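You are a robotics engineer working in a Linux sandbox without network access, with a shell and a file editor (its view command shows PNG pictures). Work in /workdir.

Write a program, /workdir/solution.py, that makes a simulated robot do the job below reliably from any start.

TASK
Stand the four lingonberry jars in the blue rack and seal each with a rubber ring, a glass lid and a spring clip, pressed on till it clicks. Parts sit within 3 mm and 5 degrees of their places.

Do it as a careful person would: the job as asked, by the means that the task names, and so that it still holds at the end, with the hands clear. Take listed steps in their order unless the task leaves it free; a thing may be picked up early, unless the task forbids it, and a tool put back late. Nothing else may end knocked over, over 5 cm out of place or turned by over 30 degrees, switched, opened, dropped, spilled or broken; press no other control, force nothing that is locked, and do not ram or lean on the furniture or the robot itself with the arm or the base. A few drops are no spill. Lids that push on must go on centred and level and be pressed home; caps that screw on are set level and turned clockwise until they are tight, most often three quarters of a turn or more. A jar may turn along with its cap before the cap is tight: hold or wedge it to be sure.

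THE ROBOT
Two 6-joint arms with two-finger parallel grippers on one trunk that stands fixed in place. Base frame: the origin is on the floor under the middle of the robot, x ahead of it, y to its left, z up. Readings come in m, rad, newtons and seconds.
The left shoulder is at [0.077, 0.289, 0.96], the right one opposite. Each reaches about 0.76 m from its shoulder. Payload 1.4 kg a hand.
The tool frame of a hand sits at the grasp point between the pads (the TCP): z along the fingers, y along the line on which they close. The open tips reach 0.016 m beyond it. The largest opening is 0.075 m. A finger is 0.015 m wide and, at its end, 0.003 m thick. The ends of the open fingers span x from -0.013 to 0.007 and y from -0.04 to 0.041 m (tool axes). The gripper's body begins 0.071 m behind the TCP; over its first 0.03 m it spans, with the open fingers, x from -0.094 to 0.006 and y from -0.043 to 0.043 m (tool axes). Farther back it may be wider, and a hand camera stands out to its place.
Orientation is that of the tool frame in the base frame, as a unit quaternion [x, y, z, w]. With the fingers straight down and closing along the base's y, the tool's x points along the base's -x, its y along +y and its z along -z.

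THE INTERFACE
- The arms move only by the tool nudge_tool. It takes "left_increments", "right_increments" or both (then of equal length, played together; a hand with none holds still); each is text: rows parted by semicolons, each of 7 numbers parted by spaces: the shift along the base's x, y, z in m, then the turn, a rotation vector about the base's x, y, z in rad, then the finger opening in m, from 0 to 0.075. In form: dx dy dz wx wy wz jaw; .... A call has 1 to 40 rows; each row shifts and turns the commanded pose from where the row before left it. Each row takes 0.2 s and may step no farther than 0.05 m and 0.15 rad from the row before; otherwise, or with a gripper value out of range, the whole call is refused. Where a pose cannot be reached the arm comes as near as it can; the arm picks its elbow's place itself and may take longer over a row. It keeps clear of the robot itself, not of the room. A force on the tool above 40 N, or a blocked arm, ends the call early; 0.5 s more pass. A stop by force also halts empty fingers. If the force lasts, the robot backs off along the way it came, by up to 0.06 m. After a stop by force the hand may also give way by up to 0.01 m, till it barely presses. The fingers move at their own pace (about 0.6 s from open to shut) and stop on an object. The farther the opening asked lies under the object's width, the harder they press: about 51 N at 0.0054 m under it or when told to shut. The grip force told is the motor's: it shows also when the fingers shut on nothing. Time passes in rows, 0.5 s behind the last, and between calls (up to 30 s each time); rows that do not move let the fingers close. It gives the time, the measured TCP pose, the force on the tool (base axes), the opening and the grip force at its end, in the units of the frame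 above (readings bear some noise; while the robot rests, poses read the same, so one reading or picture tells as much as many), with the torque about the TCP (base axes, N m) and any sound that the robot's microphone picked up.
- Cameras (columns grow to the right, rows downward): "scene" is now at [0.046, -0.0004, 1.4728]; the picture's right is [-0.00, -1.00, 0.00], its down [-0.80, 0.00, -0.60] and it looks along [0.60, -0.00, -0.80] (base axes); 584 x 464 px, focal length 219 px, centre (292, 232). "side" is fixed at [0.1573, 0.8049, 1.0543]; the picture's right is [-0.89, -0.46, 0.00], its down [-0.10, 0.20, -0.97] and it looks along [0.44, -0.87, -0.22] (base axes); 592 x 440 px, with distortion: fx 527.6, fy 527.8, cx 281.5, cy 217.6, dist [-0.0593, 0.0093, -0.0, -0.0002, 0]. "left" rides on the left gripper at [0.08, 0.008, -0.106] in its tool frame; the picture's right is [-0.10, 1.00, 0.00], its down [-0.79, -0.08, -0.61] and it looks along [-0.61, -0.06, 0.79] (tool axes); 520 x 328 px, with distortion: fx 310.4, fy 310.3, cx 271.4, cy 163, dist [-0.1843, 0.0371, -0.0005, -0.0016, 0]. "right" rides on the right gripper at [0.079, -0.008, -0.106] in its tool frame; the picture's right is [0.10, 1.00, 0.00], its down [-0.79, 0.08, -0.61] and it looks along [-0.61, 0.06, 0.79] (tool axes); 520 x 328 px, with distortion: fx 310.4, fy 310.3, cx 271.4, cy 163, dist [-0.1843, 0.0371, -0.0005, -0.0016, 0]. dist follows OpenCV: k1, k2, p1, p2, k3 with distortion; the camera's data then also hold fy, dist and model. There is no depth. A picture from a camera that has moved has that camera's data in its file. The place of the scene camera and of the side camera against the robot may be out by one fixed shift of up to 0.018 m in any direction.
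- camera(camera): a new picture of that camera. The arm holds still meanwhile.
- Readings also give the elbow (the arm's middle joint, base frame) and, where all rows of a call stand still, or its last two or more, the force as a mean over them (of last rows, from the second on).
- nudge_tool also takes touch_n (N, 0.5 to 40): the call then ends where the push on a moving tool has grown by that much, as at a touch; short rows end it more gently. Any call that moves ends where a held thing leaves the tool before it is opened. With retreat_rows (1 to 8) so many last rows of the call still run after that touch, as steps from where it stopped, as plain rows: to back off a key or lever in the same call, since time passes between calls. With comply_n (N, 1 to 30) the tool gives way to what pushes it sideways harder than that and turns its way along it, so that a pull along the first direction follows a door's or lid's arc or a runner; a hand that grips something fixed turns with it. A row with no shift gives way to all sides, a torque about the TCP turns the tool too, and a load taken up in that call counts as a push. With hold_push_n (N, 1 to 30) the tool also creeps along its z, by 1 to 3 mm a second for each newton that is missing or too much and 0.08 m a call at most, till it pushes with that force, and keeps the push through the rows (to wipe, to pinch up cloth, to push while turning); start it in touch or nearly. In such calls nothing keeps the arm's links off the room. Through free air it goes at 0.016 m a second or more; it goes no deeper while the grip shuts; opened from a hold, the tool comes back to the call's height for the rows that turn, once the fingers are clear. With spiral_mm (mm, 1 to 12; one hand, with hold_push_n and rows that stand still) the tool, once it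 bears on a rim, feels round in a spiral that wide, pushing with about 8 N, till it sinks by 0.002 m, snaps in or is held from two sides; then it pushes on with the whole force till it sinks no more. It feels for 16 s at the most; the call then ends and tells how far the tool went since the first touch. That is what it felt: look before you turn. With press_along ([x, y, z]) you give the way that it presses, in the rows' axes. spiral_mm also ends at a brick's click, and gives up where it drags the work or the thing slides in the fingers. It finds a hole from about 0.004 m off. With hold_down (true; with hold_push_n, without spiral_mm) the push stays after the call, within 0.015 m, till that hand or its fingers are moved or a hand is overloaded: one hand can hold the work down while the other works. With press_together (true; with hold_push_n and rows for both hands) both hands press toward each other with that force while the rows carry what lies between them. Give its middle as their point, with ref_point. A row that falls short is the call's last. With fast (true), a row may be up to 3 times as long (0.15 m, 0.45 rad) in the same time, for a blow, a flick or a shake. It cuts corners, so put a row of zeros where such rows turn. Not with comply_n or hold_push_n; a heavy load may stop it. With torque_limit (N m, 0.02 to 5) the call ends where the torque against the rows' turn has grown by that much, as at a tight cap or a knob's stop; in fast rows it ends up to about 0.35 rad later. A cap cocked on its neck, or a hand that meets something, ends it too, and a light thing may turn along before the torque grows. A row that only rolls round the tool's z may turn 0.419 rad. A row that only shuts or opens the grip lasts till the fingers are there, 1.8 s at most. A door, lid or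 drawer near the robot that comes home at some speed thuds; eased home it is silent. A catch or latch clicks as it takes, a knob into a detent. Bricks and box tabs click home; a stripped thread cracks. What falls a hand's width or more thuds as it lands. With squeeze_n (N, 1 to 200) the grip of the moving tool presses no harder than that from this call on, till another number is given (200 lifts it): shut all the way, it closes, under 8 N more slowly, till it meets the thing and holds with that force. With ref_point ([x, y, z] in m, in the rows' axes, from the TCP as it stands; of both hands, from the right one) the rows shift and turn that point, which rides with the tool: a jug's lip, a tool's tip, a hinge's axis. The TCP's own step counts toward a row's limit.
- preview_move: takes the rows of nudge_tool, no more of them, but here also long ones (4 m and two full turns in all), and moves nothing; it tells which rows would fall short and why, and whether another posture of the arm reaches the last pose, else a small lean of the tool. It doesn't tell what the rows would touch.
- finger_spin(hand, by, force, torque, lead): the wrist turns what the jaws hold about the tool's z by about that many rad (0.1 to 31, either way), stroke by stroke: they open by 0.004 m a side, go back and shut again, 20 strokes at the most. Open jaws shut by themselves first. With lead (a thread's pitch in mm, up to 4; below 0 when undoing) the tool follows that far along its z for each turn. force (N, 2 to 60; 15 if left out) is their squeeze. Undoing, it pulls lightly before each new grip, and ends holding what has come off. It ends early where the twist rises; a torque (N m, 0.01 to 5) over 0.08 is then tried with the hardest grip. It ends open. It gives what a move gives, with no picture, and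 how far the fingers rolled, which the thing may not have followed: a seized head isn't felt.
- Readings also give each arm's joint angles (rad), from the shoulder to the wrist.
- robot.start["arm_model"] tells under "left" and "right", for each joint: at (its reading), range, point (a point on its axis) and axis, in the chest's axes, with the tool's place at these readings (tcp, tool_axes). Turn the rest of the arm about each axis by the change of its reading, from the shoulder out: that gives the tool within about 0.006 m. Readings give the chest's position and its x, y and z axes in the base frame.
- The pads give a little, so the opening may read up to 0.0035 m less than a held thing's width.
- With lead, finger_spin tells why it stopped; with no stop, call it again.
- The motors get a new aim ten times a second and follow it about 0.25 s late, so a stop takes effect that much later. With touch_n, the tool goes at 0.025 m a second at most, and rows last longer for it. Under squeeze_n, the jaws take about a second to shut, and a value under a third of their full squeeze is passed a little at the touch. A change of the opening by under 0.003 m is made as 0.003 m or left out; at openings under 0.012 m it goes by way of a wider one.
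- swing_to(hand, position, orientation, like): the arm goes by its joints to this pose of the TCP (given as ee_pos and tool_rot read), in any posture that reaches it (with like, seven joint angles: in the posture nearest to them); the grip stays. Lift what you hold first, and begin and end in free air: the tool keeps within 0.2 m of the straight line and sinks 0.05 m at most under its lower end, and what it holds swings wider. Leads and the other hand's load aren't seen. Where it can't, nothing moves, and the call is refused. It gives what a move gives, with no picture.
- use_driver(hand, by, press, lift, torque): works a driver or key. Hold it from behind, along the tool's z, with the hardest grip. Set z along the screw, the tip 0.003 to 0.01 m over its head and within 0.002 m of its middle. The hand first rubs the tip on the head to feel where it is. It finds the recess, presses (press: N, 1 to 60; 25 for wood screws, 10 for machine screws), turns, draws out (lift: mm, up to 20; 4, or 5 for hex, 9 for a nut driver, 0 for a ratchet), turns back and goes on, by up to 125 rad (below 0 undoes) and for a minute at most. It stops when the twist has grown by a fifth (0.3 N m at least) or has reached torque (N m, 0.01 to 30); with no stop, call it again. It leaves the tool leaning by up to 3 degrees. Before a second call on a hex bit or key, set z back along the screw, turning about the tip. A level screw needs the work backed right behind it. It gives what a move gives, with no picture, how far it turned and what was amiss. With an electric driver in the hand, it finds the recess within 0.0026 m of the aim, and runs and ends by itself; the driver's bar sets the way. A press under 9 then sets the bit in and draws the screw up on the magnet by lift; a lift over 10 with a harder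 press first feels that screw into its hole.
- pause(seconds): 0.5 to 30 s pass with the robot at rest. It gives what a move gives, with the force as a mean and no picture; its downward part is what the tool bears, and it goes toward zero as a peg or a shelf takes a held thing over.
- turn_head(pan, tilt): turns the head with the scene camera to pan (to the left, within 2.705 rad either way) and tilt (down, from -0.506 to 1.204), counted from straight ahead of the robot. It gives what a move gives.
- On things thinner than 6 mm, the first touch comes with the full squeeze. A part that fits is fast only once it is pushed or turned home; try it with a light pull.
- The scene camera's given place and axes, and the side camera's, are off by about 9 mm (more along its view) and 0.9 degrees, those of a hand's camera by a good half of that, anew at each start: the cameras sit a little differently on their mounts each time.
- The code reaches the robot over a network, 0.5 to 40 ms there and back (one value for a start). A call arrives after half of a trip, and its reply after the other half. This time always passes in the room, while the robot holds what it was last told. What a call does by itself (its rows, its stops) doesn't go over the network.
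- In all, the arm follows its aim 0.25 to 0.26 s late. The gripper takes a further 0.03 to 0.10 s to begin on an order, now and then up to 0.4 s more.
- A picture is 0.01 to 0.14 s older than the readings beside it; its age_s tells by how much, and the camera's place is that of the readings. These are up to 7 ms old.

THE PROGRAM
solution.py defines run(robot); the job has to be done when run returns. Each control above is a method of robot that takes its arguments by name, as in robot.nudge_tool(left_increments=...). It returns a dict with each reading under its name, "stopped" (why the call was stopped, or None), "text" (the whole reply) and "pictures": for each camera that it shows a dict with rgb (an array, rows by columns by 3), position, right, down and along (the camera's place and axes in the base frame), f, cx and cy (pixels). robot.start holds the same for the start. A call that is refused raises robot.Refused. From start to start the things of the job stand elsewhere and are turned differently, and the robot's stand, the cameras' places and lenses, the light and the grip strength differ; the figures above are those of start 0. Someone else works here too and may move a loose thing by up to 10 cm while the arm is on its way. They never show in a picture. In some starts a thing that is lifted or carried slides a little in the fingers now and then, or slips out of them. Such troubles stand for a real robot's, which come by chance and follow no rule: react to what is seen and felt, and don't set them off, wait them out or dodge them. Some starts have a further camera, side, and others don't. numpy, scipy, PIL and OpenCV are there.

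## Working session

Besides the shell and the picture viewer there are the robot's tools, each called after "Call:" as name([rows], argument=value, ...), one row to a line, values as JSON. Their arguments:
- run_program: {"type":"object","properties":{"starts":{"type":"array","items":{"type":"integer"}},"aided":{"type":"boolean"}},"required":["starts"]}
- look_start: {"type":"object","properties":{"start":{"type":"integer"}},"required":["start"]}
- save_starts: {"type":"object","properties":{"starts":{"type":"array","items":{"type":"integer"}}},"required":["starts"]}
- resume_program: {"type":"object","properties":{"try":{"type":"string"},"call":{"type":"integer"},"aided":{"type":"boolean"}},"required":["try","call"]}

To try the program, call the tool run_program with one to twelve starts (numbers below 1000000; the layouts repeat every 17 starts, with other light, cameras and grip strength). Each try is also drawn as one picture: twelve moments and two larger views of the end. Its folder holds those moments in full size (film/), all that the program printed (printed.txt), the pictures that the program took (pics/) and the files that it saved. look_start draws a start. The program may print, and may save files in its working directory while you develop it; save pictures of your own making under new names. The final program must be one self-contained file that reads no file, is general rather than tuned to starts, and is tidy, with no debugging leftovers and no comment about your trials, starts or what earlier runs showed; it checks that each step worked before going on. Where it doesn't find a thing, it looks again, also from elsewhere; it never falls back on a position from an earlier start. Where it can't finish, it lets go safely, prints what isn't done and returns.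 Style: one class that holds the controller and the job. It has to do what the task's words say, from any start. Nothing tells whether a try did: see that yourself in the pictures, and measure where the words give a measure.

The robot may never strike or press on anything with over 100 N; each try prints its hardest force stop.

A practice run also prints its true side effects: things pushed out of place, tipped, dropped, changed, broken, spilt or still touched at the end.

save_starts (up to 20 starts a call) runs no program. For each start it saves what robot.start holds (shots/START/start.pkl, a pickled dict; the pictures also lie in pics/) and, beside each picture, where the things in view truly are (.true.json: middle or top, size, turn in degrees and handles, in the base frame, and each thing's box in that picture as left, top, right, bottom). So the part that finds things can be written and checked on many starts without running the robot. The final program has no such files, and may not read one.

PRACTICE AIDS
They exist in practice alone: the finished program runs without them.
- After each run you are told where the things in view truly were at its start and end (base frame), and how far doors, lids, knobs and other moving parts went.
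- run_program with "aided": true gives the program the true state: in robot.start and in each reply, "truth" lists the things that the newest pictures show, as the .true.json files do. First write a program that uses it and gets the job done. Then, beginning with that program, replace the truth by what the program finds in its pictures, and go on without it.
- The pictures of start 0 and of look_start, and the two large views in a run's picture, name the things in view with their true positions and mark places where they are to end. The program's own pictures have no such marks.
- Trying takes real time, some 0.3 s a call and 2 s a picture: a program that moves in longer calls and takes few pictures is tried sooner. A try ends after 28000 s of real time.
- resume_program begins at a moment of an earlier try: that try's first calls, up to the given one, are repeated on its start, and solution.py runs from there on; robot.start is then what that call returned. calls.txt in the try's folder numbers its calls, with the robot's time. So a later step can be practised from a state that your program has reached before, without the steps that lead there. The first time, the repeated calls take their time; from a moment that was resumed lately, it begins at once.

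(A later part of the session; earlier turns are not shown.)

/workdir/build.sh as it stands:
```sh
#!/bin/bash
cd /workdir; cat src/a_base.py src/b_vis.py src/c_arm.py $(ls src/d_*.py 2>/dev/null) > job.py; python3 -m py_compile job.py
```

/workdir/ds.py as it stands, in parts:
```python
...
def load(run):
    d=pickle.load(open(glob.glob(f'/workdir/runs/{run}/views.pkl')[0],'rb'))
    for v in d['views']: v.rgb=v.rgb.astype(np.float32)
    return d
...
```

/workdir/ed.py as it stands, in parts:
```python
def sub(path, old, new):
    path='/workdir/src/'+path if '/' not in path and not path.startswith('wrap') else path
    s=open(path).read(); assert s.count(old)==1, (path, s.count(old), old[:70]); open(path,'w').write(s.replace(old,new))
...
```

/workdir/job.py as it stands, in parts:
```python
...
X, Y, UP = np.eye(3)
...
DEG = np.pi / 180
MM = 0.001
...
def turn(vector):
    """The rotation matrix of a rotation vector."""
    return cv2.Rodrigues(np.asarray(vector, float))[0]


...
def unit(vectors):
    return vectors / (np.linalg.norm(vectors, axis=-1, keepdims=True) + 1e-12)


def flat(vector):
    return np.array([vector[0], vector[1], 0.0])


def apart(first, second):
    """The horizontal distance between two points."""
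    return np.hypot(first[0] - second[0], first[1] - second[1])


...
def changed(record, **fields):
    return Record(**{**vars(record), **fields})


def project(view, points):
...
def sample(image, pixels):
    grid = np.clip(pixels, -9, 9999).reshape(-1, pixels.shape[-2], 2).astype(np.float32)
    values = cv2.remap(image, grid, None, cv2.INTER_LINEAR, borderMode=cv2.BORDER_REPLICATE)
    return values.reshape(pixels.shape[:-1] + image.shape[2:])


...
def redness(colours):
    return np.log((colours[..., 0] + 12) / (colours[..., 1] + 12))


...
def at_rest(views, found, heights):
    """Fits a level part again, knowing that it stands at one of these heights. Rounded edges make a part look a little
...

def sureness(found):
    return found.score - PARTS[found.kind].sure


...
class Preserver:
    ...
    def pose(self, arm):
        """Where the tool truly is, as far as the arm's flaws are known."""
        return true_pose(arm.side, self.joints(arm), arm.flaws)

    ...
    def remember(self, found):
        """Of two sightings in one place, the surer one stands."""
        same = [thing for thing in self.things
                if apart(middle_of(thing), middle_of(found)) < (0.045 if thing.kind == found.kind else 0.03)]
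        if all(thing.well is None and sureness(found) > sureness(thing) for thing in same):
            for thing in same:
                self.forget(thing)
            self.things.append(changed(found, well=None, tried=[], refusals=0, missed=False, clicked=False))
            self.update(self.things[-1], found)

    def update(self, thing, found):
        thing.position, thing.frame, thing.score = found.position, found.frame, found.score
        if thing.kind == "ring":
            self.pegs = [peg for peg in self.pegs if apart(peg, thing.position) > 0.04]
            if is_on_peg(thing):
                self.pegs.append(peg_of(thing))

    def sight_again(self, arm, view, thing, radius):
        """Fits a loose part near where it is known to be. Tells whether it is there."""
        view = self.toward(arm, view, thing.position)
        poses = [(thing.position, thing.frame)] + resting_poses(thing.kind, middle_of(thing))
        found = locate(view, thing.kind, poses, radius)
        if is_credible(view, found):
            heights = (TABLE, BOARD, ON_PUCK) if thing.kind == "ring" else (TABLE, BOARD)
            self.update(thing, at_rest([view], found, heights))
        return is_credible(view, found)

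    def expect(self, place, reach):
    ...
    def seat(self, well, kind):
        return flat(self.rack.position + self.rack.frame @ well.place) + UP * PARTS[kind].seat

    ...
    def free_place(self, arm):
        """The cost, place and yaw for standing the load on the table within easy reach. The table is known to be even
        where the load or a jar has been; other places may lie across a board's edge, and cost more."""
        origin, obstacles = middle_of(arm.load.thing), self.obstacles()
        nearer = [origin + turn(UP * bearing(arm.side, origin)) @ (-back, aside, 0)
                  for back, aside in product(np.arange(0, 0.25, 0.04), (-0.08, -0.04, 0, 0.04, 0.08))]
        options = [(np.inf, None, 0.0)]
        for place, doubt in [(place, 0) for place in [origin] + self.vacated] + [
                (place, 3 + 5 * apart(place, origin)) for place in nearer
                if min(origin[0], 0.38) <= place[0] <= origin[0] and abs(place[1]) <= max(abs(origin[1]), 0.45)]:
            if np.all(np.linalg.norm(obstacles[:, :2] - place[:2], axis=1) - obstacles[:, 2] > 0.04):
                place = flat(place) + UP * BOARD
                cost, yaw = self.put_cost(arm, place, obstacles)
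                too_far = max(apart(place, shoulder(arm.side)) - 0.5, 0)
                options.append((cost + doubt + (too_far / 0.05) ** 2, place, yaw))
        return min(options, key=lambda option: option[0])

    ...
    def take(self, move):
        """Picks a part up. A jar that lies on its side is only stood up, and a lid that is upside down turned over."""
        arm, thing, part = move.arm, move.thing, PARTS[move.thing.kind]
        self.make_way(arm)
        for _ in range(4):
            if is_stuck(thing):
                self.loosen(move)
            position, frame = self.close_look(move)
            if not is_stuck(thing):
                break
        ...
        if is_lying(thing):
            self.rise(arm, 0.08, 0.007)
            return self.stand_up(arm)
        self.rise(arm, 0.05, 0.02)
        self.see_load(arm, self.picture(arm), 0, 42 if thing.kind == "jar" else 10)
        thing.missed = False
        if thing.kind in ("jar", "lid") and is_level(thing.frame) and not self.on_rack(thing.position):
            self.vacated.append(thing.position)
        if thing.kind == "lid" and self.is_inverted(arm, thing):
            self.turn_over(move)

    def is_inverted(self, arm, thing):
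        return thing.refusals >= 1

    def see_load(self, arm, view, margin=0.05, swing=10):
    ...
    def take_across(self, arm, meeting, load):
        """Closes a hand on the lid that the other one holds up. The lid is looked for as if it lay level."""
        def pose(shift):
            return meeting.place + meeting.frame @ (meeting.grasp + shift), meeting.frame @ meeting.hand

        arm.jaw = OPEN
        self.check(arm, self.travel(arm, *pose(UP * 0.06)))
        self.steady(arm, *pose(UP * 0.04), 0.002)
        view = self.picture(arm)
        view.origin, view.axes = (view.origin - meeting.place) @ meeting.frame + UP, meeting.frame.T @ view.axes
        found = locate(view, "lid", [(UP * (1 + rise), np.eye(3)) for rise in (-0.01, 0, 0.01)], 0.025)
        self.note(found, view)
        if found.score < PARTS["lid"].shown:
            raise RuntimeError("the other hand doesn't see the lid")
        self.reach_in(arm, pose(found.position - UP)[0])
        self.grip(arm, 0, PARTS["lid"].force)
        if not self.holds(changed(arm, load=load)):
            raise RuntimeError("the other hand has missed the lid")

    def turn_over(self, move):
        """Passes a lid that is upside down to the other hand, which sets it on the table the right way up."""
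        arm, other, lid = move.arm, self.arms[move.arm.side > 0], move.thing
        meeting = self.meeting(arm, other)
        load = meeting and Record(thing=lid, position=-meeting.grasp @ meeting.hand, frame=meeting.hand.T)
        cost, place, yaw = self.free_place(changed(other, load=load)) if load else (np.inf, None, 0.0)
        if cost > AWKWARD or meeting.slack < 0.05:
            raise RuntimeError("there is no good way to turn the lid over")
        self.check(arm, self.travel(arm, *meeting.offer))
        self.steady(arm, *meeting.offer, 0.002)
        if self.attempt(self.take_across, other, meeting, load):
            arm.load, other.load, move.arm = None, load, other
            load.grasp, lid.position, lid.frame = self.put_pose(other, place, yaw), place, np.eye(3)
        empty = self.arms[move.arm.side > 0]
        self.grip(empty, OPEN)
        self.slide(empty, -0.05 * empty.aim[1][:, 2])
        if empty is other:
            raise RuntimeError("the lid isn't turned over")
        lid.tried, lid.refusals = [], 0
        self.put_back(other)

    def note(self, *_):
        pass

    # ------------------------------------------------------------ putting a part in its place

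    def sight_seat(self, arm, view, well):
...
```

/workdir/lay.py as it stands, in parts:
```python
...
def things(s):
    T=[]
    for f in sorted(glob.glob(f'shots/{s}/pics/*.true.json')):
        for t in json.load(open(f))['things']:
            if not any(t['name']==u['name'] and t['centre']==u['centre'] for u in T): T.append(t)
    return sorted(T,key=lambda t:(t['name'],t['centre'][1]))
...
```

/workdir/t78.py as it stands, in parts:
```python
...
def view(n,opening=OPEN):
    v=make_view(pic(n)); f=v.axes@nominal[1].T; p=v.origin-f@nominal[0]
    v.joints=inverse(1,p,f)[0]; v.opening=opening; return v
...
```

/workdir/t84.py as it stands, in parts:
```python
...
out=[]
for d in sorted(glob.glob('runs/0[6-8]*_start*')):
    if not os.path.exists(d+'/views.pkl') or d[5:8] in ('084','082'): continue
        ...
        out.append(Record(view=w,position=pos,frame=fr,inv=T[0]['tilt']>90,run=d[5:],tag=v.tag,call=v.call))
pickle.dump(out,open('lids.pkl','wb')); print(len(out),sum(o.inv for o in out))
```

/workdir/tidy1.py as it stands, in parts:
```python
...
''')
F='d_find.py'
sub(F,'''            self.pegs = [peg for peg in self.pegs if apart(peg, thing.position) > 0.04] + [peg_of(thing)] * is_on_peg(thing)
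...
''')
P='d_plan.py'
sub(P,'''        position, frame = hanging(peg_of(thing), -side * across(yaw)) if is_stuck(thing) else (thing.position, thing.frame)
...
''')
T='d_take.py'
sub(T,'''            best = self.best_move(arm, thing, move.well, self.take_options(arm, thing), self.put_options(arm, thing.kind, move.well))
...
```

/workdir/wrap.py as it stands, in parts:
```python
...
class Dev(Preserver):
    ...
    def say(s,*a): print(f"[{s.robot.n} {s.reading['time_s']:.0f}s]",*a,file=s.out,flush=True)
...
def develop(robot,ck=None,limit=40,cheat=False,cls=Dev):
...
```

```bash
cd /workdir && python3 - <<'E'
from ed import *
sub('b_vis.py','def sureness(found):','''def shows_hollow(view, lid):
    """Whether a lid is upside down. Its inner wall then mirrors the table, in a crescent between its rim and floor."""
    def band(inner, outer):
        points = MM * (np.linspace(inner, outer, 11)[:, None] * rays[:, None] + UP * 12)
        return redness(sample(view.rgb, project(view, lid.position + points @ lid.frame.T)))

    away = unit(flat((lid.position - view.origin) @ lid.frame))
    rays = np.array([turn(UP * sense * angle * DEG) @ away for angle in range(40, 81, 10) for sense in (-1, 1)])
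    floor, wall, rim = np.median(band(10, 15), 1), band(19, 24).max(1), band(24, 27.5).min(1)
    return np.median(wall - np.maximum(floor, rim)) > 0.12


def sureness(found):''')
sub('d_take.py','''        if thing.kind == "lid" and self.is_inverted(arm, thing):
            self.turn_over(move)

    def is_inverted(self, arm, thing):
        return thing.refusals >= 1
''','''        if thing.kind == "lid" and (thing.inverted or thing.refusals >= 2):
            self.turn_over(move)
''')
sub('d_take.py','''        self.note(found, view)
''','')
sub('d_take.py','''

    def note(self, *_):
        pass
''','\n')
sub('d_take.py','"""Picks a part up. A jar that lies on its side is only stood up, and a lid that is upside down turned over."""','''"""Picks a part up. A jar that lies on its side is only stood up. A lid is only turned over if it looks upside
        down, or keeps being refused by its seat."""''')
sub('d_take.py','lid.tried, lid.refusals = [], 0','lid.tried, lid.refusals, lid.inverted = [], 0, False')
sub('d_find.py','''            self.things.append(changed(found, well=None, tried=[], refusals=0, missed=False, clicked=False))''','''            self.things.append(changed(found, well=None, tried=[], refusals=0, missed=False, clicked=False,
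                                       inverted=False))''')
sub('d_find.py','''            self.update(thing, at_rest([view], found, heights))
''','''            self.update(thing, at_rest([view], found, heights))
            thing.inverted = thing.kind == "lid" and shows_hollow(view, thing)
''')
sub('d_plan.py','''The table is known to be even
        where the load or a jar has been; other places may lie across a board's edge, and cost more."""''','''The table is known to be even
        where a jar or a lid has stood level; other places may lie across a board's edge, and cost more."""''')
E
./build.sh; awk 'length>120' job.py; sed -i "s/runs\/0\[6-8\]\*_start\*/runs\/0[4-8]*_start*/" t84.py; python3 t84.py 2>&1 | tail -1; cat > t87.py <<'E'
from ds import *
S=pickle.load(open('lids.pkl','rb'))
for o in S: o.r=shows_hollow(changed(o.view,rgb=o.view.rgb.astype(np.float32)),o)
for t in ('take','over','held','put','hover'):
    print(t,'upright flagged',sum(o.r for o in S if o.tag==t and not o.inv),'of',sum(o.tag==t and not o.inv for o in S),'| inverted flagged',sum(o.r for o in S if o.tag==t and o.inv),'of',sum(o.tag==t and o.inv for o in S))
print([(o.run,o.call,o.tag,o.inv) for o in S if o.r!=o.inv and (o.tag=='take' or o.r)])
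E
python3 t87.py; diff <(cat old/final_v3.py) job.py | grep -c '^[<>]'
```

```text
1377 95
take upright flagged 0 of 345 | inverted flagged 21 of 24
over upright flagged 0 of 296 | inverted flagged 11 of 17
held upright flagged 0 of 302 | inverted flagged 6 of 12
put upright flagged 0 of 315 | inverted flagged 22 of 35
hover upright flagged 0 of 24 | inverted flagged 6 of 7
[('063_start23', 544, 'take', True), ('063_start23', 616, 'take', True), ('083_start1013', 699, 'take', True)]
85
```

```bash
cd /workdir && cp job.py old/cand_v4.py && cat > flip.py <<'E'
"""test subclass: turns the first lids over instead of putting them"""
from wrap import *
class Flip(Dev):
    force=0
    def lid(s,p): return [(t['centre'],t['tilt']) for t in s.robot.now if 'lid' in t['name'] and apart(t['centre'],p)<.04]
    def turn_over(s,move):
        arm,t=move.arm,move.thing; s.tag='flip'; why='forced' if t.inverted==2 else 'seen' if t.inverted else 'felt'
        s.say(' TURN',why,arm.name,'pitch',round(np.arctan2(-arm.load.frame[0,2],-arm.load.frame[2,2])/DEG),'before',s.lid(s.pose(arm)[0]))
        super().turn_over(move); s.force-=why=='forced'; t.flipped=True
    def sight_again(s,arm,view,thing,r):
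        ok=super().sight_again(arm,view,thing,r)
        if ok and thing.kind=='lid':
            T=s.lid(thing.position); s.say('  hollow',thing.inverted,T and T[0][1])
            if s.force>0 and not thing.inverted and not hasattr(thing,'flipped') and T and T[0][1]<90: thing.inverted=2
        return ok
E
cat > solution.py <<'E'
import os; os.environ['OMP_NUM_THREADS']=os.environ['OPENBLAS_NUM_THREADS']='1'
import sys; sys.path.insert(0,'/workdir')
from flip import *
Flip.force=2
def run(robot): develop(robot,limit=40,cls=Flip)
E
python3 -c "print([(s,s%17) for s in (3009,3010,3011,3012,3014,3015,3016,3017)])"
```

```text
[(3009, 0), (3010, 1), (3011, 2), (3012, 3), (3014, 5), (3015, 6), (3016, 7), (3017, 8)]
```

Call:
run_program(starts=[3009,3010,3011,3012,3014,3015,3016,3017], aided=true)

```text
start 3009: the program ran to its end; ended at 1547 s after 961 calls; force stops 0; side effects: none; picture: runs/089_start3009/film.png
truly, at the start (base frame, m): preserving rack middle [0.513, -0.068, 0.759], turned -87.0 degrees; lingonberry jar middle [0.678, 0.33, 0.768], turned 80.0 degrees; rubber ring middle [0.56, 0.13, 0.767], turned -90.0 degrees; glass lid middle [0.64, 0.208, 0.746], turned -118.0 degrees; lingonberry jar middle [0.636, -0.449, 0.776], turned 135.0 degrees; rubber ring middle [0.551, -0.249, 0.767], turned -87.0 degrees; glass lid middle [0.578, -0.322, 0.756], turned 74.0 degrees; lingonberry jar middle [0.392, 0.347, 0.786], turned -90.0 degrees; rubber ring middle [0.39, 0.13, 0.767], turned -90.0 degrees; glass lid middle [0.475, 0.33, 0.756], turned -90.0 degrees; lingonberry jar middle [0.393, -0.459, 0.786], turned -87.0 degrees; rubber ring middle [0.381, -0.259, 0.767], turned -87.0 degrees; glass lid middle [0.478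, -0.454, 0.756], turned -87.0 degrees; spring clip middle [0.468, 0.217, 0.772], turned 122.0 degrees; spring clip middle [0.472, -0.251, 0.772], turned -62.0 degrees; spring clip middle [0.359, 0.205, 0.77], turned -115.0 degrees
truly, at the end (base frame, m): preserving rack middle [0.513, -0.068, 0.759], turned -87.0 degrees; lingonberry jar middle [0.559, -0.016, 0.784], turned 1.0 degrees; rubber ring middle [0.461, -0.02, 0.813], turned -104.0 degrees; glass lid middle [0.56, -0.017, 0.821], turned -114.0 degrees; lingonberry jar middle [0.565, -0.116, 0.784], turned 173.0 degrees; rubber ring middle [0.564, -0.116, 0.813], turned -46.0 degrees; glass lid middle [0.461, -0.019, 0.821], turned -61.0 degrees; lingonberry jar middle [0.461, -0.02, 0.784], turned -136.0 degrees; rubber ring middle [0.56, -0.017, 0.813], turned -102.0 degrees; glass lid middle [0.467, -0.121, 0.821], turned -125.0 degrees; lingonberry jar middle [0.466, -0.121, 0.784], turned -37.0 degrees; rubber ring middle [0.466, -0.121, 0.813], turned -73.0 degrees; glass lid middle [0.564, -0.116, 0.821], turned -60.0 degrees; spring clip middle [0.454, -0.021, 0.826], turned 94.0 degrees; spring clip middle [0.569, -0.111, 0.826], turned -46.0 degrees; spring clip middle [0.563, -0.022, 0.826], turned -144.0 degrees

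start 3010: the program ran to its end; ended at 1477 s after 925 calls; force stops 0; side effects: none; picture: runs/089_start3010/film.png
truly, at the start (base frame, m): preserving rack middle [0.395, -0.014, 0.759], turned -100.0 degrees; lingonberry jar middle [0.47, 0.406, 0.786], turned -69.0 degrees; rubber ring middle [0.46, 0.18, 0.767], turned -90.0 degrees; glass lid middle [0.499, 0.248, 0.756], turned 28.0 degrees; lingonberry jar middle [0.476, -0.397, 0.786], turned 101.0 degrees; rubber ring middle [0.46, -0.2, 0.767], turned -90.0 degrees; glass lid middle [0.496, -0.264, 0.756], turned 50.0 degrees; lingonberry jar middle [0.353, 0.49, 0.768], turned 1.0 degrees; rubber ring middle [0.29, 0.18, 0.767], turned -90.0 degrees; glass lid middle [0.361, 0.161, 0.756], turned 85.0 degrees; lingonberry jar middle [0.272, -0.379, 0.786], turned 162.0 degrees; rubber ring middle [0.29, -0.2, 0.767], turned -90.0 degrees; glass lid middle [0.375, -0.4, 0.756], turned -90.0 degrees; spring clip middle [0.4, 0.286, 0.772], turned 87.0 degrees; spring clip middle [0.381, -0.197, 0.772], turned -65.0 degrees; spring clip middle [0.283, 0.302, 0.772], turned -13.0 degrees
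truly, at the end (base frame, m): preserving rack middle [0.395, -0.014, 0.759], turned -100.0 degrees; lingonberry jar middle [0.355, 0.045, 0.784], turned -126.0 degrees; rubber ring middle [0.454, 0.027, 0.813], turned -132.0 degrees; glass lid middle [0.337, -0.056, 0.821], turned -32.0 degrees; lingonberry jar middle [0.434, -0.073, 0.784], turned 147.0 degrees; rubber ring middle [0.337, -0.055, 0.813], turned -56.0 degrees; glass lid middle [0.355, 0.046, 0.821], turned 125.0 degrees; lingonberry jar middle [0.453, 0.027, 0.784], turned -60.0 degrees; rubber ring middle [0.355, 0.045, 0.813], turned -82.0 degrees; glass lid middle [0.454, 0.027, 0.821], turned 89.0 degrees; lingonberry jar middle [0.337, -0.055, 0.784], turned -88.0 degrees; rubber ring middle [0.434, -0.072, 0.813], turned -101.0 degrees; glass lid middle [0.435, -0.072, 0.821], turned -68.0 degrees; spring clip middle [0.448, 0.031, 0.826], turned 54.0 degrees; spring clip middle [0.441, -0.07, 0.826], turned -68.0 degrees; spring clip middle [0.355, 0.051, 0.826], turned 4.0 degrees

start 3011: the program ran to its end; ended at 1360 s after 840 calls; force stops 0; side effects: none; picture: runs/089_start3011/film.png
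truly, at the start (base frame, m): preserving rack middle [0.43, 0.096, 0.759], turned -98.0 degrees; lingonberry jar middle [0.557, 0.508, 0.786], turned -81.0 degrees; rubber ring middle [0.553, 0.289, 0.767], turned -93.0 degrees; glass lid middle [0.539, 0.41, 0.756], turned 178.0 degrees; lingonberry jar middle [0.573, -0.301, 0.786], turned -111.0 degrees; rubber ring middle [0.56, -0.1, 0.767], turned -90.0 degrees; glass lid middle [0.619, -0.207, 0.753], turned 161.0 degrees; lingonberry jar middle [0.358, 0.506, 0.786], turned 0.0 degrees; rubber ring middle [0.383, 0.298, 0.767], turned -93.0 degrees; glass lid middle [0.479, 0.493, 0.756], turned -93.0 degrees; lingonberry jar middle [0.384, -0.411, 0.768], turned -173.0 degrees; rubber ring middle [0.39, -0.1, 0.767], turned -90.0 degrees; glass lid middle [0.475, -0.3, 0.756], turned -90.0 degrees; spring clip middle [0.474, 0.293, 0.772], turned -93.0 degrees; spring clip middle [0.439, -0.212, 0.772], turned 176.0 degrees; spring clip middle [0.354, 0.42, 0.77], turned -73.0 degrees
truly, at the end (base frame, m): preserving rack middle [0.43, 0.096, 0.759], turned -98.0 degrees; lingonberry jar middle [0.388, 0.152, 0.784], turned -115.0 degrees; rubber ring middle [0.487, 0.139, 0.813], turned -104.0 degrees; glass lid middle [0.373, 0.053, 0.821], turned -36.0 degrees; lingonberry jar middle [0.473, 0.04, 0.784], turned -72.0 degrees; rubber ring middle [0.373, 0.053, 0.813], turned -93.0 degrees; glass lid middle [0.387, 0.151, 0.821], turned -169.0 degrees; lingonberry jar middle [0.487, 0.139, 0.784], turned -57.0 degrees; rubber ring middle [0.388, 0.151, 0.813], turned -103.0 degrees; glass lid middle [0.488, 0.139, 0.821], turned -139.0 degrees; lingonberry jar middle [0.373, 0.052, 0.784],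 turned 40.0 degrees; rubber ring middle [0.473, 0.04, 0.813], turned -62.0 degrees; glass lid middle [0.472, 0.04, 0.821], turned -79.0 degrees; spring clip middle [0.394, 0.148, 0.826], turned -117.0 degrees; spring clip middle [0.475, 0.034, 0.826], turned -159.0 degrees; spring clip middle [0.493, 0.136, 0.826], turned -119.0 degrees

start 3012: the program ran to its end; ended at 1471 s after 925 calls; force stops 0; side effects: none; picture: runs/089_start3012/film.png
truly, at the start (base frame, m): preserving rack middle [0.401, 0.039, 0.759], turned -87.0 degrees; lingonberry jar middle [0.522, 0.457, 0.776], turned -79.0 degrees; rubber ring middle [0.465, 0.236, 0.767], turned -84.0 degrees; glass lid middle [0.497, 0.327, 0.756], turned 147.0 degrees; lingonberry jar middle [0.451, -0.343, 0.786], turned -88.0 degrees; rubber ring middle [0.444, -0.143, 0.767], turned -88.0 degrees; glass lid middle [0.564, -0.249, 0.746], turned 127.0 degrees; lingonberry jar middle [0.29, 0.437, 0.786], turned 92.0 degrees; rubber ring middle [0.296, 0.22, 0.767], turned -84.0 degrees; glass lid middle [0.383, 0.454, 0.756], turned -149.0 degrees; lingonberry jar middle [0.256, -0.455, 0.768], turned -6.0 degrees; rubber ring middle [0.274, -0.149, 0.767], turned -88.0 degrees; glass lid middle [0.356, -0.362, 0.756], turned 104.0 degrees; spring clip middle [0.387, 0.229, 0.772], turned -84.0 degrees; spring clip middle [0.367, -0.197, 0.772], turned 6.0 degrees; spring clip middle [0.307, 0.334, 0.772], turned 87.0 degrees
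truly, at the end (base frame, m): preserving rack middle [0.401, 0.039, 0.759], turned -87.0 degrees; lingonberry jar middle [0.454, -0.008, 0.784], turned -120.0 degrees; rubber ring middle [0.454, -0.007, 0.813], turned -108.0 degrees; glass lid middle [0.45, 0.092, 0.821], turned -52.0 degrees; lingonberry jar middle [0.355, -0.013, 0.784], turned -38.0 degrees; rubber ring middle [0.355, -0.013, 0.813], turned -13.0 degrees; glass lid middle [0.454, -0.007, 0.821], turned 159.0 degrees; lingonberry jar middle [0.449, 0.092, 0.784], turned 54.0 degrees; rubber ring middle [0.449, 0.092, 0.813], turned -87.0 degrees; glass lid middle [0.348, 0.086, 0.821], turned 144.0 degrees; lingonberry jar middle [0.348, 0.087, 0.784], turned 61.0 degrees; rubber ring middle [0.348, 0.086, 0.813], turned -32.0 degrees; glass lid middle [0.355, -0.013, 0.821], turned 162.0 degrees; spring clip middle [0.354, 0.085, 0.826], turned -108.0 degrees; spring clip middle [0.451, -0.002, 0.826], turned 28.0 degrees; spring clip middle [0.447, 0.099, 0.826], turned 20.0 degrees

start 3014: the program ran to its end; ended at 1426 s after 889 calls; force stops 0; side effects: none; picture: runs/089_start3014/film.png
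truly, at the start (base frame, m): preserving rack middle [0.268, -0.004, 0.759], turned -93.0 degrees; lingonberry jar middle [0.489, 0.381, 0.781], turned 136.0 degrees; rubber ring middle [0.421, 0.188, 0.767], turned -90.0 degrees; glass lid middle [0.448, 0.28, 0.756], turned -141.0 degrees; lingonberry jar middle [0.526, -0.393, 0.768], turned -97.0 degrees; rubber ring middle [0.41, -0.2, 0.767], turned -90.0 degrees; glass lid middle [0.365, -0.308, 0.756], turned 81.0 degrees; lingonberry jar middle [0.285, 0.372, 0.786], turned -179.0 degrees; rubber ring middle [0.251, 0.186, 0.767], turned -90.0 degrees; glass lid middle [0.367, 0.394, 0.756], turned -101.0 degrees; lingonberry jar middle [0.279, -0.441, 0.786], turned 178.0 degrees; rubber ring middle [0.24, -0.2, 0.767], turned -90.0 degrees; glass lid middle [0.371, -0.417, 0.756], turned 93.0 degrees; spring clip middle [0.343, 0.187, 0.772], turned -90.0 degrees; spring clip middle [0.331, -0.197, 0.772], turned -65.0 degrees; spring clip middle [0.252, 0.269, 0.772], turned 68.0 degrees
truly, at the end (base frame, m): preserving rack middle [0.268, -0.004, 0.759], turned -93.0 degrees; lingonberry jar middle [0.322, 0.043, 0.784], turned 95.0 degrees; rubber ring middle [0.222, 0.048, 0.813], turned -141.0 degrees; glass lid middle [0.216, -0.051, 0.821], turned -128.0 degrees; lingonberry jar middle [0.316, -0.056, 0.784], turned -67.0 degrees; rubber ring middle [0.216, -0.051, 0.813], turned -48.0 degrees; glass lid middle [0.222, 0.048, 0.821], turned 88.0 degrees; lingonberry jar middle [0.222, 0.048, 0.784], turned 134.0 degrees; rubber ring middle [0.322, 0.043, 0.813], turned -64.0 degrees; glass lid middle [0.316, -0.056, 0.821], turned -157.0 degrees; lingonberry jar middle [0.216, -0.051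, 0.784], turned -133.0 degrees; rubber ring middle [0.316, -0.056, 0.813], turned -114.0 degrees; glass lid middle [0.322, 0.044, 0.821], turned 78.0 degrees; spring clip middle [0.322, -0.06, 0.826], turned -122.0 degrees; spring clip middle [0.325, 0.049, 0.826], turned -33.0 degrees; spring clip middle [0.216, 0.045, 0.826], turned 123.0 degrees

start 3015: the program ran to its end; ended at 1839 s after 1127 calls; force stops 0; side effects: none; picture: runs/089_start3015/film.png
truly, at the start (base frame, m): preserving rack middle [0.425, -0.11, 0.759], turned 82.0 degrees; lingonberry jar middle [0.602, 0.298, 0.776], turned -112.0 degrees; rubber ring middle [0.504, 0.114, 0.767], turned -84.0 degrees; glass lid middle [0.517, 0.202, 0.756], turned 169.0 degrees; lingonberry jar middle [0.494, -0.5, 0.786], turned -90.0 degrees; rubber ring middle [0.492, -0.3, 0.767], turned -90.0 degrees; glass lid middle [0.407, -0.402, 0.756], turned 53.0 degrees; lingonberry jar middle [0.314, 0.296, 0.786], turned -84.0 degrees; rubber ring middle [0.335, 0.097, 0.767], turned -84.0 degrees; glass lid middle [0.399, 0.304, 0.756], turned -84.0 degrees; lingonberry jar middle [0.28, -0.615, 0.768], turned -6.0 degrees; rubber ring middle [0.322, -0.302, 0.767], turned -90.0 degrees; glass lid middle [0.409, -0.501, 0.756], turned -90.0 degrees; spring clip middle [0.426, 0.106, 0.772], turned -84.0 degrees; spring clip middle [0.596, -0.445, 0.762], turned -85.0 degrees; spring clip middle [0.328, 0.202, 0.772], turned -34.0 degrees
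truly, at the end (base frame, m): preserving rack middle [0.425, -0.11, 0.759], turned 82.0 degrees; lingonberry jar middle [0.369, -0.153, 0.784], turned -167.0 degrees; rubber ring middle [0.383, -0.054, 0.813], turned -119.0 degrees; glass lid middle [0.368, -0.154, 0.821], turned 126.0 degrees; lingonberry jar middle [0.468, -0.166, 0.784], turned -46.0 degrees; rubber ring middle [0.482, -0.069, 0.813], turned -36.0 degrees; glass lid middle [0.482, -0.068, 0.821], turned -64.0 degrees; lingonberry jar middle [0.383, -0.054, 0.784], turned -103.0 degrees; rubber ring middle [0.468, -0.166, 0.813], turned -114.0 degrees; glass lid middle [0.384, -0.055, 0.821], turned -132.0 degrees; lingonberry jar middle [0.481, -0.069, 0.784], turned 130.0 degrees; rubber ring middle [0.369, -0.153, 0.813], turned -33.0 degrees; glass lid middle [0.468, -0.166, 0.821], turned -40.0 degrees; spring clip middle [0.488, -0.07, 0.826], turned -105.0 degrees; spring clip middle [0.474, -0.164, 0.826], turned -65.0 degrees; spring clip middle [0.388, -0.05, 0.826], turned -46.0 degrees

start 3016: the program ran to its end; ended at 1755 s after 1104 calls; force stops 0; side effects: none; picture: runs/089_start3016/film.png
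truly, at the start (base frame, m): preserving rack middle [0.443, 0.04, 0.759], turned 80.0 degrees; lingonberry jar middle [0.671, 0.453, 0.768], turned -88.0 degrees; rubber ring middle [0.56, 0.23, 0.767], turned -90.0 degrees; glass lid middle [0.582, 0.334, 0.756], turned -78.0 degrees; lingonberry jar middle [0.655, -0.254, 0.776], turned 142.0 degrees; rubber ring middle [0.56, -0.15, 0.767], turned -90.0 degrees; glass lid middle [0.552, -0.207, 0.756], turned 55.0 degrees; lingonberry jar middle [0.39, 0.43, 0.786], turned -90.0 degrees; rubber ring middle [0.39, 0.23, 0.767], turned -90.0 degrees; glass lid middle [0.48, 0.477, 0.756], turned 147.0 degrees; lingonberry jar middle [0.348, -0.379, 0.786], turned -6.0 degrees; rubber ring middle [0.39, -0.15, 0.767], turned -90.0 degrees; glass lid middle [0.475, -0.35, 0.756], turned -90.0 degrees; spring clip middle [0.482, 0.23, 0.772], turned -90.0 degrees; spring clip middle [0.577, -0.358, 0.772], turned -63.0 degrees; spring clip middle [0.456, 0.34, 0.772], turned 169.0 degrees
truly, at the end (base frame, m): preserving rack middle [0.443, 0.04, 0.759], turned 80.0 degrees; lingonberry jar middle [0.403, 0.098, 0.784], turned -106.0 degrees; rubber ring middle [0.501, 0.081, 0.813], turned -136.0 degrees; glass lid middle [0.501, 0.08, 0.821], turned -108.0 degrees; lingonberry jar middle [0.501, 0.081, 0.784], turned 138.0 degrees; rubber ring middle [0.484, -0.017, 0.813], turned -145.0 degrees; glass lid middle [0.402, 0.098, 0.821], turned -13.0 degrees; lingonberry jar middle [0.385, 0.0, 0.784], turned -147.0 degrees; rubber ring middle [0.403, 0.098, 0.813], turned -175.0 degrees; glass lid middle [0.385, 0.0, 0.821], turned 58.0 degrees; lingonberry jar middle [0.484, -0.018, 0.784], turned 44.0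 degrees; rubber ring middle [0.385, 0.0, 0.813], turned -75.0 degrees; glass lid middle [0.485, -0.018, 0.821], turned -50.0 degrees; spring clip middle [0.507, 0.078, 0.826], turned -108.0 degrees; spring clip middle [0.488, -0.012, 0.826], turned -38.0 degrees; spring clip middle [0.398, 0.094, 0.826], turned 132.0 degrees

start 3017: the program ran to its end; ended at 1442 s after 910 calls; force stops 0; side effects: none; picture: runs/089_start3017/film.png
truly, at the start (base frame, m): preserving rack middle [0.389, -0.016, 0.759], turned -85.0 degrees; lingonberry jar middle [0.486, 0.386, 0.786], turned -54.0 degrees; rubber ring middle [0.46, 0.18, 0.767], turned -90.0 degrees; glass lid middle [0.442, 0.301, 0.756], turned 8.0 degrees; lingonberry jar middle [0.559, -0.409, 0.776], turned -148.0 degrees; rubber ring middle [0.441, -0.203, 0.767], turned -87.0 degrees; glass lid middle [0.478, -0.304, 0.756], turned -110.0 degrees; lingonberry jar middle [0.258, 0.407, 0.786], turned 179.0 degrees; rubber ring middle [0.29, 0.18, 0.767], turned -90.0 degrees; glass lid middle [0.369, 0.431, 0.755], turned -68.0 degrees; lingonberry jar middle [0.27, -0.448, 0.786], turned 83.0 degrees; rubber ring middle [0.272, -0.213, 0.767], turned -87.0 degrees; glass lid middle [0.368, -0.408, 0.756], turned -87.0 degrees; spring clip middle [0.38, 0.214, 0.772], turned -96.0 degrees; spring clip middle [0.376, -0.301, 0.772], turned 134.0 degrees; spring clip middle [0.243, 0.3, 0.765], turned 15.0 degrees
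truly, at the end (base frame, m): preserving rack middle [0.389, -0.016, 0.759], turned -85.0 degrees; lingonberry jar middle [0.434, 0.039, 0.784], turned -102.0 degrees; rubber ring middle [0.435, 0.039, 0.813], turned -103.0 degrees; glass lid middle [0.345, -0.071, 0.821], turned -45.0 degrees; lingonberry jar middle [0.445, -0.061, 0.784], turned -118.0 degrees; rubber ring middle [0.445, -0.061, 0.813], turned -132.0 degrees; glass lid middle [0.446, -0.061, 0.821], turned -78.0 degrees; lingonberry jar middle [0.336, 0.031, 0.784], turned 104.0 degrees; rubber ring middle [0.336, 0.031, 0.813], turned -129.0 degrees; glass lid middle [0.435, 0.04, 0.821], turned -160.0 degrees; lingonberry jar middle [0.344, -0.07, 0.784], turned 172.0 degrees; rubber ring middle [0.344, -0.07, 0.813], turned -88.0 degrees; glass lid middle [0.336, 0.031, 0.821], turned -3.0 degrees; spring clip middle [0.441, 0.037, 0.826], turned -116.0 degrees; spring clip middle [0.443, -0.067, 0.826], turned 166.0 degrees; spring clip middle [0.342, 0.03, 0.826], turned -91.0 degrees
```

```bash
cd /workdir && cp old/final_v3.py solution.py; for d in runs/089*; do echo == ${d#runs/} $(grep -c " ok Well" $d/out.txt) sealed; grep -h "TURN\|TROUBLE" $d/out.txt | sed 's/before \[(\[.*\], /tilt /; s/^\[[0-9]* [0-9]*s\] *//' | cut -c1-70 | tr '\n' ';'; echo; grep -h hollow $d/out.txt | awk '{k=$4" "($5>90?"inv":"up"); c[k]++} END{for(k in c) printf "%s:%d ",k,c[k]; print ""}'; grep -h "EXAMINE lid" $d/out.txt | grep -o "truth ([0-9.]*, [0-9]*" | tr '\n' ' '; echo; done
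```

```text
== 089_start3009 4 sealed
TURN forced right pitch 25 tilt 0)];TURN forced left pitch 35 tilt 0)];TURN seen right pitch 11 tilt 180)];TROUBLE the lid can't be brought to its place as it lies in the hand;TROUBLE the lid is not where it was;TROUBLE the fingers have missed the lid or its middle;TURN seen left pitch 20 tilt 180)];
False up:8 True inv:3 False inv:2 
truth (0.821, 0 truth (0.821, 0 truth (0.821, 0 truth (0.821, 0 
== 089_start3010 4 sealed
TURN forced right pitch 10 tilt 0)];TURN forced left pitch 11 tilt 1)];TURN seen right pitch 13 tilt 180)];TURN seen left pitch 11 tilt 180)];TROUBLE the clip is not where it was;
False up:8 True inv:2 
truth (0.821, 0 truth (0.821, 0 truth (0.821, 0 truth (0.821, 0 
== 089_start3011 4 sealed
TURN forced left pitch 19 tilt 0)];TURN forced right pitch 20 tilt 0)];TURN seen left pitch 8 tilt 180)];TURN seen right pitch 10 tilt 180)];
False up:6 True inv:2 
truth (0.821, 0 truth (0.821, 0 truth (0.821, 0 truth (0.821, 0 
== 089_start3012 4 sealed
TROUBLE the jar is not in the hand;TURN forced left pitch 14 tilt 0)];TURN seen right pitch 17 tilt 180)];TURN forced left pitch 10 tilt 0)];TURN seen right pitch 17 tilt 180)];TROUBLE the fingers have missed the clip or its middle;TROUBLE the clip is not where it was;
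False up:7 True inv:2 
truth (0.821, 0 truth (0.821, 0 truth (0.821, 0 truth (0.821, 0 
== 089_start3014 4 sealed
TURN forced left pitch 20 tilt 0)];TURN forced right pitch 16 tilt 0)];TURN seen left pitch 19 tilt 180)];TURN seen right pitch 5 tilt 180)];
False up:6 True inv:2 
truth (0.821, 0 truth (0.821, 0 truth (0.821, 0 truth (0.821, 0 
== 089_start3015 4 sealed
TURN forced right pitch 8 tilt 0)];TURN forced left pitch 25 tilt 0)];TURN seen right pitch 10 tilt 180)];TROUBLE the lid is not in the hand;TROUBLE the lid doesn't go down onto its seat;TROUBLE the lid is not in the hand;TROUBLE the fingers have missed the lid or its middle;TROUBLE the lid doesn't go down onto its seat;TURN felt left pitch 32 tilt 179)];
False up:7 True inv:2 False inv:8 
truth (0.821, 0 truth (0.821, 0 truth (0.821, 0 truth (0.821, 0 truth (0.821, 0 truth (0.821, 0 
== 089_start3016 4 sealed
TROUBLE the jar is not where it was;TROUBLE the jar is not where it was;TROUBLE the ring doesn't come off its seat;TROUBLE the ring doesn't come off its seat;TURN forced right pitch 21 tilt 1)];TURN forced left pitch 20 tilt 1)];TURN seen right pitch 11 tilt 180)];TURN seen left pitch 10 tilt 180)];
False up:7 True inv:2 
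truth (0.821, 0 truth (0.821, 0 truth (0.821, 0 truth (0.821, 0 
== 089_start3017 4 sealed
TURN forced left pitch 11 tilt 17)];TURN forced right pitch 11 tilt 0)];TURN seen left pitch 10 tilt 180)];TURN seen right pitch 21 tilt 180)];
False up:8 True inv:3 
truth (0.821, 0 truth (0.821, 0 truth (0.821, 0 truth (0.821, 0 
```

```bash
cd /workdir && awk '/TURN seen right/{f=1} f{print; n++} n>52{exit}' runs/089_start3009/out.txt | grep -v "jar (\|in err" | cut -c1-150; echo; awk '/TURN seen right/{f=1} f{print} /TURN felt/{exit}' runs/089_start3015/out.txt | grep -v "jar (\|in err\|again\|lower False" | awk '/ load /{if(++k>1)next} !/ load /{k=0} {print}' | cut -c1-150
```

```text
[611 956s]  TURN seen right pitch 11 before [([0.394, -0.459, 0.803], 180)]
[611 956s]  free place (np.float64(0.03426945972600471), array([0.4842, 0.3222, 0.75  ]), np.float64(-0.2095321649901681)) 8 0.0s
[636 1006s]  SET DOWN lid [0.487 0.322 0.746] tilt 0.3 lean 25 calls 10
[636 1006s] === step 14 lid known 3 plan 0.8s left [0.487 0.322 0.746] tilt 0.3 cost 1.9 lean 35 yaw -12 side 0
[640 1012s]  seen [0.4797 0.325  0.7498] tilt 0.1 score 0.36 ([0.475, 0.33, 0.756], 0)
[640 1012s]   hollow False 0
[644 1017s]  again (2.4 -2.5 0.0)
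[650 1025s]  load (8.8 -0.4 26.6) d (3.1 -0.4 9.0) pitch 23.9 roll 0.6 score 0.50/0.20 w 0.0549
[650 1025s] TROUBLE the lid can't be brought to its place as it lies in the hand
[661 1042s]  SET DOWN lid [0.485 0.322 0.742] tilt 0.5 lean 24 calls 11
[661 1042s] === step 15 lid known 3 plan 0.8s left [0.402 0.342 0.748] tilt 0.1 cost 1.9 lean 35 yaw 7 side 0
[665 1049s]  seen [0.3939 0.3423 0.7496] tilt 0.2 score 0.52 ([0.388, 0.347, 0.756], 180)
[665 1049s]   hollow False 180
[667 1052s]  again None
[667 1052s] TROUBLE the lid is not where it was
[669 1054s] === step 16 lid known 3 plan 0.9s left [0.628 0.198 0.746] tilt 8.1 cost 3.0 lean 40 yaw -40 side 0
[673 1061s]  seen [0.6435 0.201  0.7398] tilt 0.2 score 0.49 ([0.64, 0.208, 0.746], 0)
[673 1061s]   hollow False 0
[675 1065s]  again (3.8 -2.1 0.0)
[681 1073s]  load (7.2 0.1 25.6) d (-2.5 0.1 7.0) pitch 34.4 roll -0.3 score 0.73/0.24 w 0.0546
[685 1079s]  load (7.2 0.1 25.6) d (-0.0 0.1 1.5) pitch 34.8 roll -0.5 score 0.67/0.63 w 0.0546
[689 1084s]  load (7.7 0.5 26.8) d (0.5 0.4 1.2) pitch 32.7 roll -0.3 score 0.42/0.16 w 0.0543
[693 1093s]  lower True load off seat (1.9 -1.0 2.7)
[699 1100s]  EXAMINE lid seated tilt 0.1 0.71 (2.7 -4.1 -1.6) truth (0.821, 0, '(1.0 -1.0)')
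[699 1100s] === step 17 lid known 2 plan 0.5s left [0.394 0.342 0.75 ] tilt 0.2 cost 2.2 lean 35 yaw -38 side 0
[703 1107s]  seen [0.3919 0.3505 0.7499] tilt 0.2 score 0.34 ([0.388, 0.347, 0.756], 180)
[703 1107s]   hollow False 180
[705 1110s]  again None
[708 1117s] TROUBLE the fingers have missed the lid or its middle
[710 1119s] === step 18 lid known 2 plan 0.5s left [0.485 0.322 0.742] tilt 0.5 cost 2.2 lean 35 yaw -42 side 0
[714 1124s]  seen [0.4831 0.3291 0.7499] tilt 0.2 score 0.17 ([0.48, 0.329, 0.756], 0)
[714 1124s]   hollow False 0
[716 1128s]  again None
[721 1134s]  load (0.3 0.2 28.5) d (-7.1 0.2 12.7) pitch 35.3 roll -0.5 score 0.64/0.16 w 0.0546
[725 1141s]  load (-1.6 -0.7 31.6) d (-1.9 -0.9 3.1) pitch 33.9 roll 0.2 score 0.66/0.59 w 0.0546
[729 1146s]  load (-1.6 -0.7 31.6) d (-0.0 0.4 -0.1) pitch 33.8 roll -0.1 score 0.63/0.65 w 0.0546
[732 1153s]  lower True load off seat (2.0 -1.8 0.7)
[738 1159s]  EXAMINE lid seated tilt 0.1 0.84 (3.0 -3.1 1.2) truth (0.821, 0, '(0.0 1.0)')
[738 1159s] === step 19 lid known 1 plan 0.2s left [0.392 0.351 0.75 ] tilt 0.2 cost 0.7 lean 20 yaw 54 side 0
[742 1167s]  NOT SEEN [0.3919 0.3505 0.7499] tilt 0.2 score 0.34 ([0.407, 0.337, 0.756], 180)
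[746 1171s]  seen [0.4101 0.3315 0.7497] tilt 0.1 score 0.88 ([0.407, 0.337, 0.756], 180)
[746 1171s]   hollow True 180

[564 888s]  TURN seen right pitch 10 before [([0.492, -0.5, 0.801], 180)]
[564 888s]  free place (np.float64(0.05005552407761259), array([0.5126, 0.1958, 0.75  ]), np.float64(-0.4879673964037153)) 7 0.0s
[586 935s]  SET DOWN lid [0.515 0.194 0.763] tilt 0.5 lean 25 calls 7
[586 935s] === step 13 lid known 4 plan 1.3s left [0.601 0.286 0.741] tilt 0.8 cost 0.7 lean 25 yaw -2 side 0
[590 941s]  seen [0.596  0.2877 0.7399] tilt 0.0 score 0.80 ([0.601, 0.297, 0.746], 180)
[590 941s]   hollow False 180
[598 954s]  load (7.6 0.1 17.3) d (0.4 0.1 0.6) pitch 24.6 roll 0.1 score 0.80/0.50 w 0.0550
[599 957s]   ! left ['stopped in row 8 (left hand): the held thing left the tool; the commanded pose is now the measured one']
[599 957s] TROUBLE the lid is not in the hand
[606 963s]  NOT SEEN [0.5485 0.0896 0.75  ] tilt 0.0 score 0.80 ([0.569, 0.155, 0.752], 168)
[610 967s]  survey {'jar': 4, 'ring': 4, 'lid': 4, 'clip': 4}
[610 967s] === step 14 lid known 4 plan 1.6s left [0.514 0.2   0.749] tilt 3.8 cost 0.9 lean 25 yaw -27 side 0
[614 977s]  seen [0.5137 0.1963 0.749 ] tilt 0.3 score 0.72 ([0.522, 0.202, 0.756], 0)
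[614 977s]   hollow False 0
[623 991s]  load (6.3 0.1 19.5) d (-0.3 0.1 1.5) pitch 26.0 roll -0.3 score 0.80/0.73 w 0.0553
[640 1016s]  EXAMINE lid crooked tilt 0.2 0.82 (-3.0 -6.1 1.0) truth (0.821, 0, '(1.0 -1.0)')
[640 1016s]  PINCH
[647 1030s]  jar None
[657 1046s]  EXAMINE lid seated tilt 0.1 0.89 (-1.9 -2.8 -0.3) truth (0.821, 0, '(1.0 -1.0)')
[657 1046s] === step 15 lid known 3 plan 1.1s right [ 0.402 -0.511  0.736] tilt 8.2 cost 1.8 lean 10 yaw -137 side 0
[661 1056s]  seen [ 0.3978 -0.5091  0.75  ] tilt 0.1 score 0.94 ([0.409, -0.501, 0.756], 0)
[661 1056s]   hollow False 0
[665 1063s]  seen [ 0.3945 -0.5082  0.7499] tilt 0.2 score 0.85 ([0.409, -0.501, 0.756], 0)
[665 1063s]   hollow False 0
[672 1074s]  load (3.5 -0.4 20.2) d (-1.0 -0.4 1.7) pitch 7.2 roll 1.6 score 0.86/0.64 w 0.0550
[690 1101s]  EXAMINE lid crooked tilt 0.2 0.86 (-1.1 -1.3 -0.5) truth (0.821, 0, '(-1.0 1.0)')
[690 1101s]  PINCH
[704 1123s]  EXAMINE lid seated tilt 0.1 0.80 (-0.8 1.4 -0.5) truth (0.821, 0, '(-1.0 0.0)')
[704 1123s] === step 16 lid known 2 plan 0.8s left [0.559 0.153 0.746] tilt 12.7 cost 1.5 lean 30 yaw -1 side 0
[710 1135s]  seen [0.5598 0.1454 0.7471] tilt 11.9 score 0.95 ([0.569, 0.155, 0.752], 168)
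[710 1135s]   hollow False 168
[717 1146s]  load (6.4 0.6 19.5) d (1.1 0.6 4.3) pitch 30.2 roll -1.6 score 0.72/0.12 w 0.0555
[761 1221s] TROUBLE the lid doesn't go down onto its seat
[768 1234s]  SET DOWN lid [0.564 0.145 0.755] tilt 0.5 lean 29 calls 7
[768 1234s] === step 17 lid known 2 plan 0.8s left [0.392 0.299 0.739] tilt 6.3 cost 0.2 lean 10 yaw 15 side 0
[772 1240s]  seen [0.3933 0.3002 0.749 ] tilt 0.2 score 0.76 ([0.401, 0.306, 0.756], 0)
[772 1240s]   hollow False 0
[782 1254s]  load (5.2 0.0 19.6) d (-0.5 0.0 2.5) pitch 10.0 roll -0.7 score 0.86/0.48 w 0.0550
[802 1286s]  EXAMINE lid seated tilt 0.1 0.75 (-6.3 0.9 7.1) truth (0.821, 0, '(1.0 -1.0)')
[802 1286s] === step 18 lid known 1 plan 0.5s left [0.564 0.145 0.755] tilt 0.5 cost 2.2 lean 25 yaw 43 side 0
[806 1293s]  seen [0.5653 0.146  0.7463] tilt 10.2 score 0.87 ([0.571, 0.155, 0.752], 169)
[806 1293s]   hollow False 169
[810 1299s]  seen [0.5627 0.1468 0.7464] tilt 11.4 score 0.94 ([0.571, 0.155, 0.752], 169)
[810 1299s]   hollow False 169
[816 1311s]   ! left ['stopped in row 2 (left hand): the held thing left the tool; the commanded pose is now the measured one']
[816 1311s] TROUBLE the lid is not in the hand
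[819 1314s] === step 19 lid known 1 plan 0.5s left [0.563 0.146 0.746] tilt 11.4 cost 3.5 lean 30 yaw -2 side 0
[823 1319s]  seen [0.5716 0.1436 0.7401] tilt 0.1 score 0.90 ([0.578, 0.153, 0.746], 180)
[823 1319s]   hollow True 180
[827 1325s]  seen [0.5639 0.1368 0.7499] tilt 0.2 score 0.42 ([0.578, 0.153, 0.746], 180)
[827 1325s]   hollow False 180
[832 1336s]   ! left ['stopped in row 1 (left hand): the held thing left the tool; the commanded pose is now the measured one']
[834 1337s] TROUBLE the fingers have missed the lid or its middle
[836 1339s] === step 20 lid known 1 plan 0.5s left [0.566 0.135 0.75 ] tilt 0.2 cost 3.1 lean 30 yaw 42 side 0
[840 1344s]  seen [0.5703 0.1343 0.7499] tilt 0.1 score 0.37 ([0.584, 0.152, 0.746], 180)
[840 1344s]   hollow False 180
[844 1353s]  seen [0.5765 0.1471 0.7396] tilt 0.3 score 0.90 ([0.584, 0.152, 0.746], 180)
[844 1353s]   hollow False 180
[852 1365s]  load (7.5 -0.5 21.9) d (-2.8 -0.5 -4.6) pitch 31.1 roll 1.3 score 0.75/0.08 w 0.0550
[897 1443s] TROUBLE the lid doesn't go down onto its seat
[906 1458s]  SET DOWN lid [0.579 0.143 0.739] tilt 0.5 lean 30 calls 9
[914 1468s]  EXAMINE ring seated tilt 0.9 0.82 (1.5 -3.6 -1.5) truth (0.813, 0, '(1.0 0.0)')
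[914 1468s] === step 21 lid known 1 plan 0.4s left [0.579 0.143 0.739] tilt 0.5 cost 2.9 lean 30 yaw -77 side 0
[918 1475s]  seen [0.5782 0.1473 0.7399] tilt 0.3 score 0.92 ([0.585, 0.153, 0.746], 180)
[918 1475s]   hollow False 180
[925 1486s]  load (7.6 -1.1 22.0) d (-2.2 -1.1 -4.2) pitch 32.1 roll 1.8 score 0.72/0.16 w 0.0550
[925 1486s]  TURN felt left pitch 32 before [([0.587, 0.153, 0.788], 179)]
```

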